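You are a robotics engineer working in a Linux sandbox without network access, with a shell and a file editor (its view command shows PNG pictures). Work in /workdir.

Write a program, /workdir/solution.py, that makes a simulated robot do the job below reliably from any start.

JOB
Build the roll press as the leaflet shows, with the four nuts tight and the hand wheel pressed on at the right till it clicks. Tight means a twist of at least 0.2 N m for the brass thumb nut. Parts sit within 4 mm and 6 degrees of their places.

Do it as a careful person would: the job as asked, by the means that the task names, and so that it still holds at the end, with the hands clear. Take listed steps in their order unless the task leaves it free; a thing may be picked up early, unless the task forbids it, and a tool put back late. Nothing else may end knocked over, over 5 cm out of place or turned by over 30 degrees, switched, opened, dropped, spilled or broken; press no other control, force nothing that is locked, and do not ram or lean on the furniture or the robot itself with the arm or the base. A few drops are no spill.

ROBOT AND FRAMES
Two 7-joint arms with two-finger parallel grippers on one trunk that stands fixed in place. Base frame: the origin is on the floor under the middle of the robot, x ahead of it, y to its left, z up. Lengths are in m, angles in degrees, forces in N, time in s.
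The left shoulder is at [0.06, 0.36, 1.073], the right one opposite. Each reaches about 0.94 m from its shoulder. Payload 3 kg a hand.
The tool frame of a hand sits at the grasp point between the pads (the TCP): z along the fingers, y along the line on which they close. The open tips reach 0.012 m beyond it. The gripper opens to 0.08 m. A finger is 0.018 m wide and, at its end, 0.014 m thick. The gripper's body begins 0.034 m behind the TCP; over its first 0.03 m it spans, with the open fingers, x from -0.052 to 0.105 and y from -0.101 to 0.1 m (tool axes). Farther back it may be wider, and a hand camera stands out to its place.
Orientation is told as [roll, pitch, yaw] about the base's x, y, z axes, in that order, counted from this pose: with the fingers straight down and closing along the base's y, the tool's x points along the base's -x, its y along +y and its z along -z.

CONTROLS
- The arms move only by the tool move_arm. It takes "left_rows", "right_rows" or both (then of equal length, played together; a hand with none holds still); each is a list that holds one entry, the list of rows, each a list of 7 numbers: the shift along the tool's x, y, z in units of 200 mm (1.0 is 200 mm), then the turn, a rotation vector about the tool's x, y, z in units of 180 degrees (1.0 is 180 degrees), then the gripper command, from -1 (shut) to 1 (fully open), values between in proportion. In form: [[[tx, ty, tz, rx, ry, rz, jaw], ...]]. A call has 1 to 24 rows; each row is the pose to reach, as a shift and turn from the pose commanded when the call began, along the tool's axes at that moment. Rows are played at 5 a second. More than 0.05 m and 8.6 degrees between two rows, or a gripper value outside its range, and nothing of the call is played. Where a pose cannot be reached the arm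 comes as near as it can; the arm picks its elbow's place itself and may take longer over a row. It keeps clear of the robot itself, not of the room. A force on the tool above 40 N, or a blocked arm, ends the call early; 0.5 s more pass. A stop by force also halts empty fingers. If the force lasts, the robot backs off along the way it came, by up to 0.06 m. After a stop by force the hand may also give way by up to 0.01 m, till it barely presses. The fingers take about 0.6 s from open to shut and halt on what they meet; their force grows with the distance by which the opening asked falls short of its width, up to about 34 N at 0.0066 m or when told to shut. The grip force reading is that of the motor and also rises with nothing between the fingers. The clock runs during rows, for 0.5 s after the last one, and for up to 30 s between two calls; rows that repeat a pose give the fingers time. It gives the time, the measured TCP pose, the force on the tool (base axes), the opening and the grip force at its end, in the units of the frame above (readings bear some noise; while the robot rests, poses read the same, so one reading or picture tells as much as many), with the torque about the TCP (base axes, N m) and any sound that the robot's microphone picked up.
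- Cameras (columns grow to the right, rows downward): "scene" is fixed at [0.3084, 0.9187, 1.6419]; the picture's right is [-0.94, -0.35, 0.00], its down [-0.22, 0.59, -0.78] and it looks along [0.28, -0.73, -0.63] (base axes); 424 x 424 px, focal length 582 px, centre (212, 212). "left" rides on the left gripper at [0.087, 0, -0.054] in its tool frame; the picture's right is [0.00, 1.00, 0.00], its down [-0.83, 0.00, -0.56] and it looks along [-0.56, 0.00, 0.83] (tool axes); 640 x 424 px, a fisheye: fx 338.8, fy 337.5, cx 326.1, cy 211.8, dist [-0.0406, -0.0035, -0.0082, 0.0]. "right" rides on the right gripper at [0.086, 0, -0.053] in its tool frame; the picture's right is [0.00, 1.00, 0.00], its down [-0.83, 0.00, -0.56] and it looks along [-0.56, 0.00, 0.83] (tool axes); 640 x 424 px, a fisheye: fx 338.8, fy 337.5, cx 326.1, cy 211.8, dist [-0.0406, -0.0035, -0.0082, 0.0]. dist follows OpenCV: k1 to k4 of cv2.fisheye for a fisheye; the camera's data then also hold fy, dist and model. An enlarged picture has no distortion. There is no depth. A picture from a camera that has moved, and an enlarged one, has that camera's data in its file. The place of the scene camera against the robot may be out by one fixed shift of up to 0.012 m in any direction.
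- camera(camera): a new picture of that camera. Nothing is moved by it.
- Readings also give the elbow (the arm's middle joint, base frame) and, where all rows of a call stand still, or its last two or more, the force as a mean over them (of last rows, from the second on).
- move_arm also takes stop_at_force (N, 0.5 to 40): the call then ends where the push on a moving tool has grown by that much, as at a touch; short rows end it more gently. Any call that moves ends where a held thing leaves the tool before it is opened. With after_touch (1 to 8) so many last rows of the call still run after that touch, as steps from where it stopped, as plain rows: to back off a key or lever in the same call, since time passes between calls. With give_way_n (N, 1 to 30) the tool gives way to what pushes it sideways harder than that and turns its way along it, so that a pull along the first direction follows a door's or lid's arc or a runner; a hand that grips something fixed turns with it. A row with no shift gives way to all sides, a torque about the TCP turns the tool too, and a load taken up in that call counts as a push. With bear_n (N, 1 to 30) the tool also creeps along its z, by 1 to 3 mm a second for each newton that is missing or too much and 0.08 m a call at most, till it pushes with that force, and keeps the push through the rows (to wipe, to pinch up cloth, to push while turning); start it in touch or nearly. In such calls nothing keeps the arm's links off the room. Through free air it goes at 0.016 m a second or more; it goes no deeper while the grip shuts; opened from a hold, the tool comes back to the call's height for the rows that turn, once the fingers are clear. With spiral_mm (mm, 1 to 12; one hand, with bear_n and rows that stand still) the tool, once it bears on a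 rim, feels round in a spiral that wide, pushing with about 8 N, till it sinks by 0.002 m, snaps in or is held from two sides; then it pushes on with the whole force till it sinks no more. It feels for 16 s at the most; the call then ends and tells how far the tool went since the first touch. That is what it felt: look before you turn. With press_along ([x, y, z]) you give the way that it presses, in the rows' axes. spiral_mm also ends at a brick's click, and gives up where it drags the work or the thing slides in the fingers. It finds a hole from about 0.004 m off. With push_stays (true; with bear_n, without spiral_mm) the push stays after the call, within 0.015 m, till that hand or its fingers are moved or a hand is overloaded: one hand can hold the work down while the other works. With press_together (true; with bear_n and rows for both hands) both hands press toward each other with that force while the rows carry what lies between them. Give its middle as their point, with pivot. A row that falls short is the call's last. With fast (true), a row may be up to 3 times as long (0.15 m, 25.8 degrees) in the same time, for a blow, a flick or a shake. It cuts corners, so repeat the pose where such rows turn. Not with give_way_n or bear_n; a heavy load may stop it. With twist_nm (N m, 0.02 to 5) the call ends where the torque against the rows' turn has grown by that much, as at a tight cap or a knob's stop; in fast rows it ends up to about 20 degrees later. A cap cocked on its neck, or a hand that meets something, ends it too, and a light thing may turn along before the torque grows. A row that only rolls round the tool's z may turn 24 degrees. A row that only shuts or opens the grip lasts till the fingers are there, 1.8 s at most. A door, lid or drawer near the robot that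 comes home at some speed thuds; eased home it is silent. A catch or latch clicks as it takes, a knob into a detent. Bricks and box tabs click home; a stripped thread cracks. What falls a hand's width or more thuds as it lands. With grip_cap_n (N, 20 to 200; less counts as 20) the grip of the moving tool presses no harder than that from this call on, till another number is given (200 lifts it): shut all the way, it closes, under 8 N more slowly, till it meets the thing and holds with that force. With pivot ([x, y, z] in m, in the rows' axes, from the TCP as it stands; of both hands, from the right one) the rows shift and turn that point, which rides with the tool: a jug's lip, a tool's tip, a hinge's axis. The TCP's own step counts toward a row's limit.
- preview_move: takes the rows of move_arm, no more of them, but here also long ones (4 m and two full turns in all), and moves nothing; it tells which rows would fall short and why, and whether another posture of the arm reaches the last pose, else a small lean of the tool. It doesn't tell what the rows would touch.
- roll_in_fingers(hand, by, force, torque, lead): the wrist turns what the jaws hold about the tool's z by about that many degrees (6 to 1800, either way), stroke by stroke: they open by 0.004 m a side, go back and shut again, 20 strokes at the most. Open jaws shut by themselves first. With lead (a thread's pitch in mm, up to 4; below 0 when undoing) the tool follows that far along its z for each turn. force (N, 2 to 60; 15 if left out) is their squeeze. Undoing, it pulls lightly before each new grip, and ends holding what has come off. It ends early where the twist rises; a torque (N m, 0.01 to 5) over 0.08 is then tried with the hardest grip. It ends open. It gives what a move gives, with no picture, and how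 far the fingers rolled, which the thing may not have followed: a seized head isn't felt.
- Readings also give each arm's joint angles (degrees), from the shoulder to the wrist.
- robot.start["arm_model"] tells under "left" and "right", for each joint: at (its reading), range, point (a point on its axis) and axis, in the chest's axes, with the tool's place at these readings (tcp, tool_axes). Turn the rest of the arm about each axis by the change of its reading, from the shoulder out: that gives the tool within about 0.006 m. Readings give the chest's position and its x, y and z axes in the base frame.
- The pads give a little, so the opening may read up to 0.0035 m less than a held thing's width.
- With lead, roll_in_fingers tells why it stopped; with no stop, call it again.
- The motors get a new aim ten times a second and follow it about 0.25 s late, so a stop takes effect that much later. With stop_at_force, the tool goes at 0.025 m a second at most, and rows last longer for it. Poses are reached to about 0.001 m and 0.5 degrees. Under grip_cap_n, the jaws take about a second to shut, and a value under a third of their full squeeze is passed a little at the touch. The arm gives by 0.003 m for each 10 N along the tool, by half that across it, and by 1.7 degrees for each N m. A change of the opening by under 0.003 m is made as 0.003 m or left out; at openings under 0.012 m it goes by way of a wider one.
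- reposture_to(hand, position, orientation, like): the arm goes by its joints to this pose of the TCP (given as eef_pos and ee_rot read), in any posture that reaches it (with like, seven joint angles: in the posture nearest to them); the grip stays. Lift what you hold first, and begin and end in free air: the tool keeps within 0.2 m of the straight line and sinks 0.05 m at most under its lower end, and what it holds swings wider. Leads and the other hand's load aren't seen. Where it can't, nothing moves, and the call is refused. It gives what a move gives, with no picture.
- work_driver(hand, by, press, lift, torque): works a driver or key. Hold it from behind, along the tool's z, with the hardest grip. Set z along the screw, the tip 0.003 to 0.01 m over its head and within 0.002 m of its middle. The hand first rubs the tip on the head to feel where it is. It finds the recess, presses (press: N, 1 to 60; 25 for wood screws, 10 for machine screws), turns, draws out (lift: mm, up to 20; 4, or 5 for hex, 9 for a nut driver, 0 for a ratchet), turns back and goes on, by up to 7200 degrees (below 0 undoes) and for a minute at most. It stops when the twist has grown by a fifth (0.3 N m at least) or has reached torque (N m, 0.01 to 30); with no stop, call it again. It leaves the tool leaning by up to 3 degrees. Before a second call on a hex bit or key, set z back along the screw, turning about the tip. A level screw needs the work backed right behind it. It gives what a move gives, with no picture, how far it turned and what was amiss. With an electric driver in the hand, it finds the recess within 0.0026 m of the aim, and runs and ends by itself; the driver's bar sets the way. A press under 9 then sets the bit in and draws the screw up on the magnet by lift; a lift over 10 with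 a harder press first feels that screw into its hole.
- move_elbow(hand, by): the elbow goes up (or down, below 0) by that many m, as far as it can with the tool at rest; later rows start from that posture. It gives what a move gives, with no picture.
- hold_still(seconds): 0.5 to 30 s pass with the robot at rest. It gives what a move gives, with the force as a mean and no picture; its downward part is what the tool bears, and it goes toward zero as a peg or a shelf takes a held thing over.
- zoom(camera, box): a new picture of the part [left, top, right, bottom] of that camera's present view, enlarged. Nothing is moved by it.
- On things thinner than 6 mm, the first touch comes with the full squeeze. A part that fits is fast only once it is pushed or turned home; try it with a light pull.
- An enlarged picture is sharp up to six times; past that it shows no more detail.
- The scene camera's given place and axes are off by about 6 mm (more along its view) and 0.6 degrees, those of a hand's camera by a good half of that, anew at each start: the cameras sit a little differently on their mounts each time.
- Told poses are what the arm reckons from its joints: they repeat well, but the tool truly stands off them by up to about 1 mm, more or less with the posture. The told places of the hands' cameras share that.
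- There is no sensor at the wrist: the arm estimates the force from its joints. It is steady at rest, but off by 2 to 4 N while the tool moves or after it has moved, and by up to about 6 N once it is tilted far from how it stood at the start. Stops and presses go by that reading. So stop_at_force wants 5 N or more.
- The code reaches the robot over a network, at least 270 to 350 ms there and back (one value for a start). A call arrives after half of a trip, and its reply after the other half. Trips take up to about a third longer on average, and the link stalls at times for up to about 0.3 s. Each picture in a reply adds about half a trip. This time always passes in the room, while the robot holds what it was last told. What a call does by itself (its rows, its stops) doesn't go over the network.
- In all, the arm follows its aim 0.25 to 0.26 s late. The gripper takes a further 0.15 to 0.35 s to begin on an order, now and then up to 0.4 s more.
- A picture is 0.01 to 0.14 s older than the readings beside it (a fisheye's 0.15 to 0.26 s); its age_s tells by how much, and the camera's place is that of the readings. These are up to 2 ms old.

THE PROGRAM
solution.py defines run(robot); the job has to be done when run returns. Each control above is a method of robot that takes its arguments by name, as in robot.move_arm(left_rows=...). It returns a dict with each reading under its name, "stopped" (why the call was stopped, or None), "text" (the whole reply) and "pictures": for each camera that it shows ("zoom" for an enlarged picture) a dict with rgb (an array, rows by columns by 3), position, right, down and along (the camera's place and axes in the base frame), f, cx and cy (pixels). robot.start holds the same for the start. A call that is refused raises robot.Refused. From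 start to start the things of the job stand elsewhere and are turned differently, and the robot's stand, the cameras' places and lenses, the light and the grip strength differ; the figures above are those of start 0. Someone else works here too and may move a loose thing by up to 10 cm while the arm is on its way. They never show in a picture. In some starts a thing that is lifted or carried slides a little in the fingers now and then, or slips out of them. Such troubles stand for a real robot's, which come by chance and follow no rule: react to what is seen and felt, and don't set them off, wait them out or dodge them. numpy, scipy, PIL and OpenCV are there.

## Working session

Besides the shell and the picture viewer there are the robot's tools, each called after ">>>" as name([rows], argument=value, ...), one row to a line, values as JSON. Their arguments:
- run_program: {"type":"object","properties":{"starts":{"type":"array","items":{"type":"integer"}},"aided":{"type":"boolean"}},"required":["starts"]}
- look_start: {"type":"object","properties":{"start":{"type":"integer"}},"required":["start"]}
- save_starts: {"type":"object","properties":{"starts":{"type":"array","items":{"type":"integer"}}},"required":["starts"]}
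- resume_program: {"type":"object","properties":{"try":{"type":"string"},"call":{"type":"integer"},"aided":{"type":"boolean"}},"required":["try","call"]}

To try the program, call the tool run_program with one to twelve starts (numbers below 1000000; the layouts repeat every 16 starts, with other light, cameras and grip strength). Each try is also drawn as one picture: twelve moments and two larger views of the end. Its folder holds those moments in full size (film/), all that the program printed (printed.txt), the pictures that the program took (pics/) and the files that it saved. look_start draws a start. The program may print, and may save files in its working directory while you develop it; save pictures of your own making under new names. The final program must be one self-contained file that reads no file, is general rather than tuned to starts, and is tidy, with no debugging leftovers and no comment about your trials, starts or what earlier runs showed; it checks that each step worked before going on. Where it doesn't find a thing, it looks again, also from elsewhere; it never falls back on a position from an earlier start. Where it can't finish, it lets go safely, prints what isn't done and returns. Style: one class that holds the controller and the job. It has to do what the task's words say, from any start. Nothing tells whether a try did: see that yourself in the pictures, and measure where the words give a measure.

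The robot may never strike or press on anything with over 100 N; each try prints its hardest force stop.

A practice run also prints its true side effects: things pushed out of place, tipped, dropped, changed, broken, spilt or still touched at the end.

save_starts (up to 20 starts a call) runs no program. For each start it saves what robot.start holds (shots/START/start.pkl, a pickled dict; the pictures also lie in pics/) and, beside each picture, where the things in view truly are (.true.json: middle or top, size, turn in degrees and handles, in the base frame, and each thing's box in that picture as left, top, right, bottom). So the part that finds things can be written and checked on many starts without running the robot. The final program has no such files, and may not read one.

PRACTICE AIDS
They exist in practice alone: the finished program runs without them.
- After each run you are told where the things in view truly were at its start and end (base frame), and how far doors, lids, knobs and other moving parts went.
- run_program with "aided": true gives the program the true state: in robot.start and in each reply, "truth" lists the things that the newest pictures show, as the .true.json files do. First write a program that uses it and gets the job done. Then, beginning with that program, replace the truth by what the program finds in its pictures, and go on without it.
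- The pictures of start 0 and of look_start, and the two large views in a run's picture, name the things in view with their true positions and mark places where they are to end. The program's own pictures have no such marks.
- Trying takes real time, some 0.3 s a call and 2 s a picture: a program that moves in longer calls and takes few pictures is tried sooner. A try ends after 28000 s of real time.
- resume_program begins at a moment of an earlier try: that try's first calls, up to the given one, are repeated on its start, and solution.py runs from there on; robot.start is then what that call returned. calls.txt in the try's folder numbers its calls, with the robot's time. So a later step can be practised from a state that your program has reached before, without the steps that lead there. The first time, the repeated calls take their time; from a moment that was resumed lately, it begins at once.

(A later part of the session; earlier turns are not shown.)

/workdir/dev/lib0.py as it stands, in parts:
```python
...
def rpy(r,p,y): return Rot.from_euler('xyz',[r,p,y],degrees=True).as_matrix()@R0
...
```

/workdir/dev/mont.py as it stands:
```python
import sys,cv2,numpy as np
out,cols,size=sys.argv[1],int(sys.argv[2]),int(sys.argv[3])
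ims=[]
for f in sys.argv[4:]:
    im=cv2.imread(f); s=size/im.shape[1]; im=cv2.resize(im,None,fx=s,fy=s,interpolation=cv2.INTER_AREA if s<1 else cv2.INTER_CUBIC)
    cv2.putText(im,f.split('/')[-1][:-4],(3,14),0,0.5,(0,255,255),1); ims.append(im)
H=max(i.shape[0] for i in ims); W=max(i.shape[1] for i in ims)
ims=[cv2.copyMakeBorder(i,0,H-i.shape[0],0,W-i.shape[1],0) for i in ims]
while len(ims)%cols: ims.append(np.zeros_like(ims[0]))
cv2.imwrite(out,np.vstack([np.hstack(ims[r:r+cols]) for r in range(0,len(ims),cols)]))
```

```bash
cd /workdir; ls runs; tail -qn1 runs/00[5-9]*/printed.txt; tail -n4 runs/005*/printed.txt | cut -c1-1500
```

```text
002_start12
003_start12
004_start12
005_start0
005_start1
005_start11
005_start14
005_start3
005_start7
real 113.81650233268738
real 105.50862717628479
real 104.57993936538696
real 111.70956444740295
real 107.87816905975342
real 106.0204291343689
==> runs/005_start0/printed.txt <==
 right t 54.9 p [ 0.4496 -0.4499  1.0701] rot [0.5, -0.4, 0.2] err [-0.4  0.1  0.1] [ 0.5 -0.4  0.2] F [-0.9, 0.6, 0.6] T [-0.02, 0.03, 0.0] w 0.0801 0.1 q [0.9, -26.7, -13.2, 145.3, -6.1, 60.6, -8.2]
{'stopped': None, 'text': 'left hand would fall short: row 1, 2 (row 1: the arm is stretched; short by 0.017 m and 0.0 degrees; no clear posture reaches the last pose from here)', 'left hand would fall short': 'row 1, 2 (row 1: the arm is stretched; short by 0.017 m and 0.0 degrees; no clear posture reaches the last pose from here)', 'truth': [{'name': 'black saddle block', 'centre': [0.58, -0.038, 0.754], 'size': [0.02, 0.076, 0.028], 'yaw': -174.0, 'tilt': 0, 'foot_top_z': [0.74, 0.768]}, {'name': 'black saddle block', 'centre': [0.789, 0.351, 0.754], 'size': [0.02, 0.076, 0.028], 'yaw': 97.0, 'tilt': 0, 'foot_top_z': [0.74, 0.768]}, {'name': 'bronze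 middle block', 'centre': [0.886, 0.109, 0.757], 'size': [0.02, 0.076, 0.035], 'yaw': -166.0, 'tilt': 0, 'foot_top_z': [0.74, 0.775]}, {'name': 'bronze middle block', 'centre': [0.657, 0.246, 0.757], 'size': [0.02, 0.076, 0.035], 'yaw': -48.0, 'tilt': 0, 'foot_top_z': [0.74, 0.775]}, {'name': 'silver cap block', 'centre': [0.751, 0.082, 0.752], 'size': [0.02, 0.076, 0.025], 'yaw': -76.0, 'tilt': 0, 'foot_top_z': [0.74, 0.765]}, {'name': 'silver cap block', 'centre': [0.652, -0.013, 0.752], 'size': [0.02, 0.076, 0.025], 'yaw': -101.0, 'tilt': 0, 'foot_top_z': [0.74, 0.765]}, {'name': 'short steel roll', 'centre': [0.892, -0.384, 0.763], 'size': [0.034, 0.034, 0.127], 'yaw': -179.0, 'tilt': 90, 'foot_top_z': [0.745, 0.781]}, {'name': 'long drive roll', 'centre': [0.826, -0.396, 0.763], 'size': [0.034, 0.034, 0.15], 'yaw': -179.0, 
{'stopped': None, 'text': 'every row is in reach', 'every row is in reach': '', 'truth': [{'name': 'black saddle block', 'centre': [0.58, -0.038, 0.754], 'size': [0.02, 0.076, 0.028], 'yaw': -174.0, 'tilt': 0, 'foot_top_z': [0.74, 0.768]}, {'name': 'black saddle block', 'centre': [0.789, 0.351, 0.754], 'size': [0.02, 0.076, 0.028], 'yaw': 97.0, 'tilt': 0, 'foot_top_z': [0.74, 0.768]}, {'name': 'bronze middle block', 'centre': [0.886, 0.109, 0.757], 'size': [0.02, 0.076, 0.035], 'yaw': -166.0, 'tilt': 0, 'foot_top_z': [0.74, 0.775]}, {'name': 'bronze middle block', 'centre': [0.657, 0.246, 0.757], 'size': [0.02, 0.076, 0.035], 'yaw': -48.0, 'tilt': 0, 'foot_top_z': [0.74, 0.775]}, {'name': 'silver cap block', 'centre': [0.751, 0.082, 0.752], 'size': [0.02, 0.076, 0.025], 'yaw': -76.0, 'tilt': 0, 'foot_top_z': [0.74, 0.765]}, {'name': 'silver cap block', 'centre': [0.652, -0.013, 0.752], 'size': [0.02, 0.076, 0.025], 'yaw': -101.0, 'tilt': 0, 'foot_top_z':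 [0.74, 0.765]}, {'name': 'short steel roll', 'centre': [0.892, -0.384, 0.763], 'size': [0.034, 0.034, 0.127], 'yaw': -179.0, 'tilt': 90, 'foot_top_z': [0.745, 0.781]}, {'name': 'long drive roll', 'centre': [0.826, -0.396, 0.763], 'size': [0.034, 0.034, 0.15], 'yaw': -179.0, 'tilt': 90, 'foot_top_z': [0.745, 0.781]}, {'name': 'red die spring', 'centre': [0.701, -0.257, 0.752], 'size': [0.018, 0.018, 0.025], 'yaw': -123.0, 'tilt': 0, 'foot_top_z': [0.74, 0.765]}, {'name': 'red die spring', 'centre': [0.748, -0.549, 0.752], 'siz
real 113.81650233268738

==> runs/005_start1/printed.txt <==
 right t 53.6 p [ 0.4498 -0.4497  1.0698] rot [0.4, -0.4, 0.2] err [-0.2  0.3 -0.2] [ 0.4 -0.4  0.2] F [-0.1, -0.3, -0.5] T [0.08, -0.09, 0.01] w 0.08 0.1 q [2.7, -26.8, -14.9, 145.3, -7.0, 60.6, -7.4]
{'stopped': None, 'text': 'left hand would fall short: row 1, 2 (row 1: the arm is stretched; short by 0.018 m and 0.0 degrees; no clear posture reaches the last pose from here)', 'left hand would fall short': 'row 1, 2 (row 1: the arm is stretched; short by 0.018 m and 0.0 degrees; no clear posture reaches the last pose from here)', 'truth': [{'name': 'black saddle block', 'centre': [0.657, 0.058, 0.754], 'size': [0.02, 0.076, 0.028], 'yaw': 167.0, 'tilt': 0, 'foot_top_z': [0.74, 0.768]}, {'name': 'black saddle block', 'centre': [0.65, 0.5, 0.754], 'size': [0.02, 0.076, 0.028], 'yaw': 49.0, 'tilt': 0, 'foot_top_z': [0.74, 0.768]}, {'name': 'bronze middle block', 'centre': [0.748, 0.279, 0.757], 'size': [0.02, 0.076, 0.035], 'yaw': 119.0, 'tilt': 0, 'foot_top_z': [0.74, 0.775]}, {'name': 'bronze middle block', 'centre': [0.627, 0.379, 0.757], 'size': [0.02, 0.076, 0.035], 'yaw': -148.0, 'tilt': 0, 'foot_top_z': [0.74, 0.775]}, {'name': 'silver cap block', 'centre': [0.731, 0.405, 0.752], 'size':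 [0.02, 0.076, 0.025], 'yaw': 87.0, 'tilt': 0, 'foot_top_z': [0.74, 0.765]}, {'name': 'silver cap block', 'centre': [0.902, 0.164, 0.752], 'size': [0.02, 0.076, 0.025], 'yaw': 69.0, 'tilt': 0, 'foot_top_z': [0.74, 0.765]}, {'name': 'short steel roll', 'centre': [0.769, -0.199, 0.763], 'size': [0.034, 0.034, 0.127], 'yaw': 170.0, 'tilt': 90, 'foot_top_z': [0.745, 0.781]}, {'name': 'long drive roll', 'centre': [0.702, -0.199, 0.763], 'size': [0.034, 0.034, 0.15], 'yaw': 170.0, 'tilt': 90
{'stopped': None, 'text': 'every row is in reach', 'every row is in reach': '', 'truth': [{'name': 'black saddle block', 'centre': [0.657, 0.058, 0.754], 'size': [0.02, 0.076, 0.028], 'yaw': 167.0, 'tilt': 0, 'foot_top_z': [0.74, 0.768]}, {'name': 'black saddle block', 'centre': [0.65, 0.5, 0.754], 'size': [0.02, 0.076, 0.028], 'yaw': 49.0, 'tilt': 0, 'foot_top_z': [0.74, 0.768]}, {'name': 'bronze middle block', 'centre': [0.748, 0.279, 0.757], 'size': [0.02, 0.076, 0.035], 'yaw': 119.0, 'tilt': 0, 'foot_top_z': [0.74, 0.775]}, {'name': 'bronze middle block', 'centre': [0.627, 0.379, 0.757], 'size': [0.02, 0.076, 0.035], 'yaw': -148.0, 'tilt': 0, 'foot_top_z': [0.74, 0.775]}, {'name': 'silver cap block', 'centre': [0.731, 0.405, 0.752], 'size': [0.02, 0.076, 0.025], 'yaw': 87.0, 'tilt': 0, 'foot_top_z': [0.74, 0.765]}, {'name': 'silver cap block', 'centre': [0.902, 0.164, 0.752], 'size': [0.02, 0.076, 0.025], 'yaw': 69.0, 'tilt': 0, 'foot_top_z': [0.74, 0.765]}, {'name': 'short steel roll', 'centre': [0.769, -0.199, 0.763], 'size': [0.034, 0.034, 0.127], 'yaw': 170.0, 'tilt': 90, 'foot_top_z': [0.745, 0.781]}, {'name': 'long drive roll', 'centre': [0.702, -0.199, 0.763], 'size': [0.034, 0.034, 0.15], 'yaw': 170.0, 'tilt': 90, 'foot_top_z': [0.745, 0.781]}, {'name': 'red die spring', 'centre':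 [0.648, -0.02, 0.752], 'size': [0.018, 0.018, 0.025], 'yaw': -121.0, 'tilt': 0, 'foot_top_z': [0.74, 0.765]}, {'name': 'red die spring', 'centre': [0.746, -0.419, 0.752], 'size': [0.018,
real 105.50862717628479

==> runs/005_start11/printed.txt <==
 right t 52.8 p [ 0.4501 -0.4496  1.0703] rot [0.2, -0.1, 0.1] err [0.1 0.4 0.3] [ 0.2 -0.1  0.1] F [0.2, 3.1, -1.6] T [-0.4, -0.02, -0.08] w 0.0799 0.2 q [-1.9, -26.2, -10.4, 145.1, -5.0, 60.8, -8.9]
{'stopped': None, 'text': 'left hand would fall short: row 1, 2 (row 1: the arm is stretched; short by 0.018 m and 0.0 degrees; no clear posture reaches the last pose from here)', 'left hand would fall short': 'row 1, 2 (row 1: the arm is stretched; short by 0.018 m and 0.0 degrees; no clear posture reaches the last pose from here)', 'truth': [{'name': 'black saddle block', 'centre': [0.856, 0.054, 0.754], 'size': [0.02, 0.076, 0.028], 'yaw': -118.0, 'tilt': 0, 'foot_top_z': [0.74, 0.768]}, {'name': 'black saddle block', 'centre': [0.749, 0.108, 0.754], 'size': [0.02, 0.076, 0.028], 'yaw': -146.0, 'tilt': 0, 'foot_top_z': [0.74, 0.768]}, {'name': 'bronze middle block', 'centre': [0.883, 0.217, 0.757], 'size': [0.02, 0.076, 0.035], 'yaw': -65.0, 'tilt': 0, 'foot_top_z': [0.74, 0.775]}, {'name': 'bronze middle block', 'centre': [0.618, 0.368, 0.757], 'size': [0.02, 0.076, 0.035], 'yaw': -129.0, 'tilt': 0, 'foot_top_z': [0.74, 0.775]}, {'name': 'silver cap block', 'centre': [0.763, 0.244, 0.752], 'size': [0.02, 0.076, 0.025], 'yaw': 149.0, 'tilt': 0, 'foot_top_z': [0.74, 0.765]}, {'name': 'silver cap block', 'centre': [0.753, 0.374, 0.752], 'size': [0.02, 0.076, 0.025], 'yaw': 58.0, 'tilt': 0, 'foot_top_z': [0.74, 0.765]}, {'name': 'short steel roll', 'centre': [0.81, -0.366, 0.763], 'size': [0.034, 0.034, 0.127], 'yaw': -175.0, 'tilt':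 90, 'foot_top_z': [0.745, 0.781]}, {'name': 'long drive roll', 'centre': [0.745, -0.383, 0.763], 'size': [0.034, 0.034, 0.15], 'yaw': -175.0, 't
{'stopped': None, 'text': 'every row is in reach', 'every row is in reach': '', 'truth': [{'name': 'black saddle block', 'centre': [0.856, 0.054, 0.754], 'size': [0.02, 0.076, 0.028], 'yaw': -118.0, 'tilt': 0, 'foot_top_z': [0.74, 0.768]}, {'name': 'black saddle block', 'centre': [0.749, 0.108, 0.754], 'size': [0.02, 0.076, 0.028], 'yaw': -146.0, 'tilt': 0, 'foot_top_z': [0.74, 0.768]}, {'name': 'bronze middle block', 'centre': [0.883, 0.217, 0.757], 'size': [0.02, 0.076, 0.035], 'yaw': -65.0, 'tilt': 0, 'foot_top_z': [0.74, 0.775]}, {'name': 'bronze middle block', 'centre': [0.618, 0.368, 0.757], 'size': [0.02, 0.076, 0.035], 'yaw': -129.0, 'tilt': 0, 'foot_top_z': [0.74, 0.775]}, {'name': 'silver cap block', 'centre': [0.763, 0.244, 0.752], 'size': [0.02, 0.076, 0.025], 'yaw': 149.0, 'tilt': 0, 'foot_top_z': [0.74, 0.765]}, {'name': 'silver cap block', 'centre': [0.753, 0.374, 0.752], 'size': [0.02, 0.076, 0.025], 'yaw': 58.0, 'tilt': 0, 'foot_top_z': [0.74, 0.765]}, {'name': 'short steel roll', 'centre': [0.81, -0.366, 0.763], 'size': [0.034, 0.034, 0.127], 'yaw': -175.0, 'tilt': 90, 'foot_top_z': [0.745, 0.781]}, {'name': 'long drive roll', 'centre': [0.745, -0.383, 0.763], 'size': [0.034, 0.034, 0.15], 'yaw': -175.0, 'tilt': 90, 'foot_top_z': [0.745, 0.781]}, {'name': 'red die spring', 'centre': [0.625, -0.082, 0.752], 'size': [0.018, 0.018, 0.025], 'yaw': 47.0, 'tilt': 0, 'foot_top_z': [0.74, 0.765]}, {'name': 'red die spring', 'centre': [0.606, -0.259, 0.752], 'size': 
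real 104.57993936538696

==> runs/005_start14/printed.txt <==
 right t 56.0 p [ 0.4506 -0.4498  1.0698] rot [0.1, -0.2, 0.1] err [ 0.6  0.2 -0.2] [ 0.1 -0.2  0.1] F [-0.1, 1.4, 1.1] T [-0.13, 0.17, 0.07] w 0.08 0.0 q [-1.8, -26.3, -10.5, 145.2, -5.1, 60.5, -8.8]
{'stopped': None, 'text': 'left hand would fall short: row 1, 2 (row 1: the arm is stretched; short by 0.018 m and 0.0 degrees; no clear posture reaches the last pose from here)', 'left hand would fall short': 'row 1, 2 (row 1: the arm is stretched; short by 0.018 m and 0.0 degrees; no clear posture reaches the last pose from here)', 'truth': [{'name': 'black saddle block', 'centre': [0.767, 0.42, 0.754], 'size': [0.02, 0.076, 0.028], 'yaw': 142.0, 'tilt': 0, 'foot_top_z': [0.74, 0.768]}, {'name': 'black saddle block', 'centre': [0.815, 0.314, 0.754], 'size': [0.02, 0.076, 0.028], 'yaw': 175.0, 'tilt': 0, 'foot_top_z': [0.74, 0.768]}, {'name': 'bronze middle block', 'centre': [0.588, 0.375, 0.757], 'size': [0.02, 0.076, 0.035], 'yaw': 32.0, 'tilt': 0, 'foot_top_z': [0.74, 0.775]}, {'name': 'bronze middle block', 'centre': [0.697, 0.255, 0.757], 'size': [0.02, 0.076, 0.035], 'yaw': 43.0, 'tilt': 0, 'foot_top_z': [0.74, 0.775]}, {'name': 'silver cap block', 'centre': [0.697, 0.065, 0.752], 'size': [0.02, 0.076, 0.025], 'yaw': -77.0, 'tilt': 0, 'foot_top_z': [0.74, 0.765]}, {'name': 'silver cap block', 'centre': [0.628, -0.049, 0.752], 'size': [0.02, 0.076, 0.025], 'yaw': -108.0, 'tilt': 0, 'foot_top_z': [0.74, 0.765]}, {'name': 'short steel roll', 'centre': [0.82, -0.404, 0.763], 'size': [0.034, 0.034, 0.127], 'yaw': -178.0, 'tilt': 90, 'foot_top_z': [0.745, 0.781]}, {'name': 'long drive roll', 'centre': [0.754, -0.417, 0.763], 'size': [0.034, 0.034, 0.15], 'yaw': -178.0, 'tilt
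{'stopped': None, 'text': 'every row is in reach', 'every row is in reach': '', 'truth': [{'name': 'black saddle block', 'centre': [0.767, 0.42, 0.754], 'size': [0.02, 0.076, 0.028], 'yaw': 142.0, 'tilt': 0, 'foot_top_z': [0.74, 0.768]}, {'name': 'black saddle block', 'centre': [0.815, 0.314, 0.754], 'size': [0.02, 0.076, 0.028], 'yaw': 175.0, 'tilt': 0, 'foot_top_z': [0.74, 0.768]}, {'name': 'bronze middle block', 'centre': [0.588, 0.375, 0.757], 'size': [0.02, 0.076, 0.035], 'yaw': 32.0, 'tilt': 0, 'foot_top_z': [0.74, 0.775]}, {'name': 'bronze middle block', 'centre': [0.697, 0.255, 0.757], 'size': [0.02, 0.076, 0.035], 'yaw': 43.0, 'tilt': 0, 'foot_top_z': [0.74, 0.775]}, {'name': 'silver cap block', 'centre': [0.697, 0.065, 0.752], 'size': [0.02, 0.076, 0.025], 'yaw': -77.0, 'tilt': 0, 'foot_top_z': [0.74, 0.765]}, {'name': 'silver cap block', 'centre': [0.628, -0.049, 0.752], 'size': [0.02, 0.076, 0.025], 'yaw': -108.0, 'tilt': 0, 'foot_top_z': [0.74, 0.765]}, {'name': 'short steel roll', 'centre': [0.82, -0.404, 0.763], 'size': [0.034, 0.034, 0.127], 'yaw': -178.0, 'tilt': 90, 'foot_top_z': [0.745, 0.781]}, {'name': 'long drive roll', 'centre': [0.754, -0.417, 0.763], 'size': [0.034, 0.034, 0.15], 'yaw': -178.0, 'tilt': 90, 'foot_top_z': [0.745, 0.781]}, {'name': 'red die spring', 'centre': [0.638, -0.125, 0.752], 'size': [0.018, 0.018, 0.025], 'yaw': 55.0, 'tilt': 0, 'foot_top_z': [0.74, 0.765]}, {'name': 'red die spring', 'centre': [0.759, -0.28, 0.752], 'size': [0.0
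real 111.70956444740295

==> runs/005_start3/printed.txt <==
 right t 56.0 p [ 0.4504 -0.4489  1.07  ] rot [0.0, -0.2, 0.4] err [0.4 1.1 0. ] [ 0.  -0.2  0.4] F [-0.6, 2.7, -1.2] T [-0.24, -0.01, -0.2] w 0.08 0.0 q [2.1, -26.7, -14.0, 145.2, -7.0, 60.8, -7.4]
{'stopped': None, 'text': 'left hand would fall short: row 1, 2 (row 1: the arm is stretched; short by 0.017 m and 0.0 degrees; no clear posture reaches the last pose from here)', 'left hand would fall short': 'row 1, 2 (row 1: the arm is stretched; short by 0.017 m and 0.0 degrees; no clear posture reaches the last pose from here)', 'truth': [{'name': 'black saddle block', 'centre': [0.693, 0.342, 0.754], 'size': [0.02, 0.076, 0.028], 'yaw': -87.0, 'tilt': 0, 'foot_top_z': [0.74, 0.768]}, {'name': 'black saddle block', 'centre': [0.642, 0.518, 0.754], 'size': [0.02, 0.076, 0.028], 'yaw': 5.0, 'tilt': 0, 'foot_top_z': [0.74, 0.768]}, {'name': 'bronze middle block', 'centre': [0.844, 0.28, 0.757], 'size': [0.02, 0.076, 0.035], 'yaw': 134.0, 'tilt': 0, 'foot_top_z': [0.74, 0.775]}, {'name': 'bronze middle block', 'centre': [0.65, 0.035, 0.757], 'size': [0.02, 0.076, 0.035], 'yaw': -61.0, 'tilt': 0, 'foot_top_z': [0.74, 0.775]}, {'name': 'silver cap block', 'centre': [0.722, 0.495, 0.752], 'size': [0.02, 0.076, 0.025], 'yaw': 26.0, 'tilt': 0, 'foot_top_z': [0.74, 0.765]}, {'name': 'silver cap block', 'centre': [0.891, 0.133, 0.752], 'size': [0.02, 0.076, 0.025], 'yaw': -135.0, 'tilt': 0, 'foot_top_z': [0.74, 0.765]}, {'name': 'short steel roll', 'centre': [0.908, -0.252, 0.763], 'size': [0.034, 0.034, 0.127], 'yaw': -171.0, 'tilt': 90, 'foot_top_z': [0.745, 0.781]}, {'name': 'long drive roll', 'centre': [0.845, -0.273, 0.763], 'size': [0.034, 0.034, 0.15], 'yaw': -171.0, 'tilt':
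{'stopped': None, 'text': 'every row is in reach', 'every row is in reach': '', 'truth': [{'name': 'black saddle block', 'centre': [0.693, 0.342, 0.754], 'size': [0.02, 0.076, 0.028], 'yaw': -87.0, 'tilt': 0, 'foot_top_z': [0.74, 0.768]}, {'name': 'black saddle block', 'centre': [0.642, 0.518, 0.754], 'size': [0.02, 0.076, 0.028], 'yaw': 5.0, 'tilt': 0, 'foot_top_z': [0.74, 0.768]}, {'name': 'bronze middle block', 'centre': [0.844, 0.28, 0.757], 'size': [0.02, 0.076, 0.035], 'yaw': 134.0, 'tilt': 0, 'foot_top_z': [0.74, 0.775]}, {'name': 'bronze middle block', 'centre': [0.65, 0.035, 0.757], 'size': [0.02, 0.076, 0.035], 'yaw': -61.0, 'tilt': 0, 'foot_top_z': [0.74, 0.775]}, {'name': 'silver cap block', 'centre': [0.722, 0.495, 0.752], 'size': [0.02, 0.076, 0.025], 'yaw': 26.0, 'tilt': 0, 'foot_top_z': [0.74, 0.765]}, {'name': 'silver cap block', 'centre': [0.891, 0.133, 0.752], 'size': [0.02, 0.076, 0.025], 'yaw': -135.0, 'tilt': 0, 'foot_top_z': [0.74, 0.765]}, {'name': 'short steel roll', 'centre': [0.908, -0.252, 0.763], 'size': [0.034, 0.034, 0.127], 'yaw': -171.0, 'tilt': 90, 'foot_top_z': [0.745, 0.781]}, {'name': 'long drive roll', 'centre': [0.845, -0.273, 0.763], 'size': [0.034, 0.034, 0.15], 'yaw': -171.0, 'tilt': 90, 'foot_top_z': [0.745, 0.781]}, {'name': 'red die spring', 'centre': [0.762, -0.145, 0.752], 'size': [0.018, 0.018, 0.025], 'yaw': 34.0, 'tilt': 0, 'foot_top_z': [0.74, 0.765]}, {'name': 'red die spring', 'centre': [0.616, -0.145, 0.752], 'size': [0.01
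real 107.87816905975342

==> runs/005_start7/printed.txt <==
 right t 53.1 p [ 0.4499 -0.4502  1.0698] rot [0.4, -0.4, 0.0] err [-0.1 -0.2 -0.2] [ 0.4 -0.4  0. ] F [-1.5, -0.4, -0.8] T [0.11, -0.12, 0.0] w 0.08 0.1 q [7.0, -27.4, -18.8, 145.2, -9.2, 60.9, -5.4]
{'stopped': None, 'text': 'left hand would fall short: row 1, 2 (row 1: the arm is stretched; short by 0.017 m and 0.0 degrees; no clear posture reaches the last pose from here)', 'left hand would fall short': 'row 1, 2 (row 1: the arm is stretched; short by 0.017 m and 0.0 degrees; no clear posture reaches the last pose from here)', 'truth': [{'name': 'black saddle block', 'centre': [0.718, 0.451, 0.754], 'size': [0.02, 0.076, 0.028], 'yaw': 159.0, 'tilt': 0, 'foot_top_z': [0.74, 0.768]}, {'name': 'black saddle block', 'centre': [0.699, 0.658, 0.754], 'size': [0.02, 0.076, 0.028], 'yaw': 40.0, 'tilt': 0, 'foot_top_z': [0.74, 0.768]}, {'name': 'bronze middle block', 'centre': [0.633, 0.482, 0.757], 'size': [0.02, 0.076, 0.035], 'yaw': -98.0, 'tilt': 0, 'foot_top_z': [0.74, 0.775]}, {'name': 'bronze middle block', 'centre': [0.848, 0.426, 0.757], 'size': [0.02, 0.076, 0.035], 'yaw': -55.0, 'tilt': 0, 'foot_top_z': [0.74, 0.775]}, {'name': 'silver cap block', 'centre': [0.627, 0.668, 0.752], 'size': [0.02, 0.076, 0.025], 'yaw': -11.0, 'tilt': 0, 'foot_top_z': [0.74, 0.765]}, {'name': 'silver cap block', 'centre': [0.668, 0.262, 0.752], 'size': [0.02, 0.076, 0.025], 'yaw': 27.0, 'tilt': 0, 'foot_top_z': [0.74, 0.765]}, {'name': 'short steel roll', 'centre': [0.842, -0.077, 0.763], 'size': [0.034, 0.034, 0.127], 'yaw': -144.0, 'tilt': 90, 'foot_top_z': [0.745, 0.781]}, {'name': 'long drive roll', 'centre': [0.796, -0.125, 0.763], 'size': [0.034, 0.034, 0.15], 'yaw': -144.0, 'tilt
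{'stopped': None, 'text': 'every row is in reach', 'every row is in reach': '', 'truth': [{'name': 'black saddle block', 'centre': [0.718, 0.451, 0.754], 'size': [0.02, 0.076, 0.028], 'yaw': 159.0, 'tilt': 0, 'foot_top_z': [0.74, 0.768]}, {'name': 'black saddle block', 'centre': [0.699, 0.658, 0.754], 'size': [0.02, 0.076, 0.028], 'yaw': 40.0, 'tilt': 0, 'foot_top_z': [0.74, 0.768]}, {'name': 'bronze middle block', 'centre': [0.633, 0.482, 0.757], 'size': [0.02, 0.076, 0.035], 'yaw': -98.0, 'tilt': 0, 'foot_top_z': [0.74, 0.775]}, {'name': 'bronze middle block', 'centre': [0.848, 0.426, 0.757], 'size': [0.02, 0.076, 0.035], 'yaw': -55.0, 'tilt': 0, 'foot_top_z': [0.74, 0.775]}, {'name': 'silver cap block', 'centre': [0.627, 0.668, 0.752], 'size': [0.02, 0.076, 0.025], 'yaw': -11.0, 'tilt': 0, 'foot_top_z': [0.74, 0.765]}, {'name': 'silver cap block', 'centre': [0.668, 0.262, 0.752], 'size': [0.02, 0.076, 0.025], 'yaw': 27.0, 'tilt': 0, 'foot_top_z': [0.74, 0.765]}, {'name': 'short steel roll', 'centre': [0.842, -0.077, 0.763], 'size': [0.034, 0.034, 0.127], 'yaw': -144.0, 'tilt': 90, 'foot_top_z': [0.745, 0.781]}, {'name': 'long drive roll', 'centre': [0.796, -0.125, 0.763], 'size': [0.034, 0.034, 0.15], 'yaw': -144.0, 'tilt': 90, 'foot_top_z': [0.745, 0.781]}, {'name': 'red die spring', 'centre': [0.735, 0.031, 0.752], 'size': [0.018, 0.018, 0.025], 'yaw': 108.0, 'tilt': 0, 'foot_top_z': [0.74, 0.765]}, {'name': 'red die spring', 'centre': [0.693, 0.067, 0.752], 'size': [0.0
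real 106.0204291343689
```

```bash
cd /workdir
cat > /tmp/t.py <<'E'
import pickle,numpy as np,sys,glob
sys.path.insert(0,'dev'); from lib0 import *
for st in (0,3,7):
  for h in ('left','right'):
    o=[]
    for n in ['s0','s1','c0','c1','c2','c3']:
        pc=pickle.load(open(f'runs/005_start{st}/{h}_{n}.pkl','rb')); L=pc['readings']
        p,R=np.array(L[h+'_eef_pos']),rpy(*L[h+'_ee_rot'])
        A=np.stack([pc['right'],pc['down'],pc['along']],1)
        N=np.array([[0,1,0],[-.8267,0,-.5626],[-.5626,0,.8267]]).T
        o.append([*(R.T@(pc['position']-p)*1000),*np.degrees(Rot.from_matrix(N.T@R.T@A).as_rotvec())])
    o=np.array(o); print(st,h,o.mean(0).round(2),o.std(0).round(2),pc['f'],pc['fy'],pc['cx'],pc['cy'],pc['dist'])
E
python3 /tmp/t.py; grep -a '^\[\|^(' runs/005_start0/printed.txt | cut -c1-200 | head -5;  python3 dev/mont.py v/a.png 3 560 runs/005_start{0,3,11}/left_s1.png runs/005_start{1,7,14}/right_s1.png runs/005_start{0,3,11}/left_c1z.png runs/005_start{1,7,14}/right_fz.png
```

```text
0 left [ 86.35  -0.34 -52.87   0.02   0.02  -0.05] [0.41 0.35 0.41 0.03 0.15 0.11] 338.8 337.5 326.1 211.8 [-0.0406 -0.0035 -0.0082  0.    ]
0 right [ 86.91  -0.49 -53.28  -0.03   0.03   0.06] [0.55 0.63 0.58 0.07 0.11 0.09] 338.8 337.5 326.1 211.8 [-0.0406 -0.0035 -0.0082  0.    ]
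3 left [ 86.89   0.37 -53.29   0.06   0.03   0.04] [0.13 0.37 0.28 0.09 0.11 0.07] 338.8 337.5 326.1 211.8 [-0.0406 -0.0035 -0.0082  0.    ]
3 right [ 86.48   0.11 -53.58   0.04   0.09   0.03] [0.35 0.34 0.53 0.08 0.06 0.1 ] 338.8 337.5 326.1 211.8 [-0.0406 -0.0035 -0.0082  0.    ]
7 left [ 87.06   0.01 -52.84   0.01   0.07  -0.02] [0.41 0.44 0.28 0.07 0.11 0.06] 338.8 337.5 326.1 211.8 [-0.0406 -0.0035 -0.0082  0.    ]
7 right [ 86.87   0.91 -53.55  -0.     0.01   0.06] [0.75 0.53 0.41 0.06 0.13 0.15] 338.8 337.5 326.1 211.8 [-0.0406 -0.0035 -0.0082  0.    ]
[119.4595  95.1913] [391.256  369.2914] (640, 640, 3) 612.7 501.3 264.0 [ 0.5608  0.0024 -0.8279] [ 0.5613  0.0021 -0.8276]
(640, 640, 3) 333.2
[283.0284  93.5685] [473.7842 392.7634] (640, 640, 3) 604.4 201.8 242.0 [ 0.     -0.5612 -0.8276] [-0.0005 -0.5613 -0.8276]
[86.5986 45.3028] [366.8614 377.8983] (640, 640, 3) 447.3 521.4 321.9 [ 0.3243  0.4609 -0.826 ] [ 0.3241  0.4611 -0.826 ]
[211.4296  89.0421] [440.1307 355.3092] (640, 640, 3) 726.1 321.4 291.8 [ 0.833   0.003  -0.5533] [ 0.8334  0.0023 -0.5527]
```

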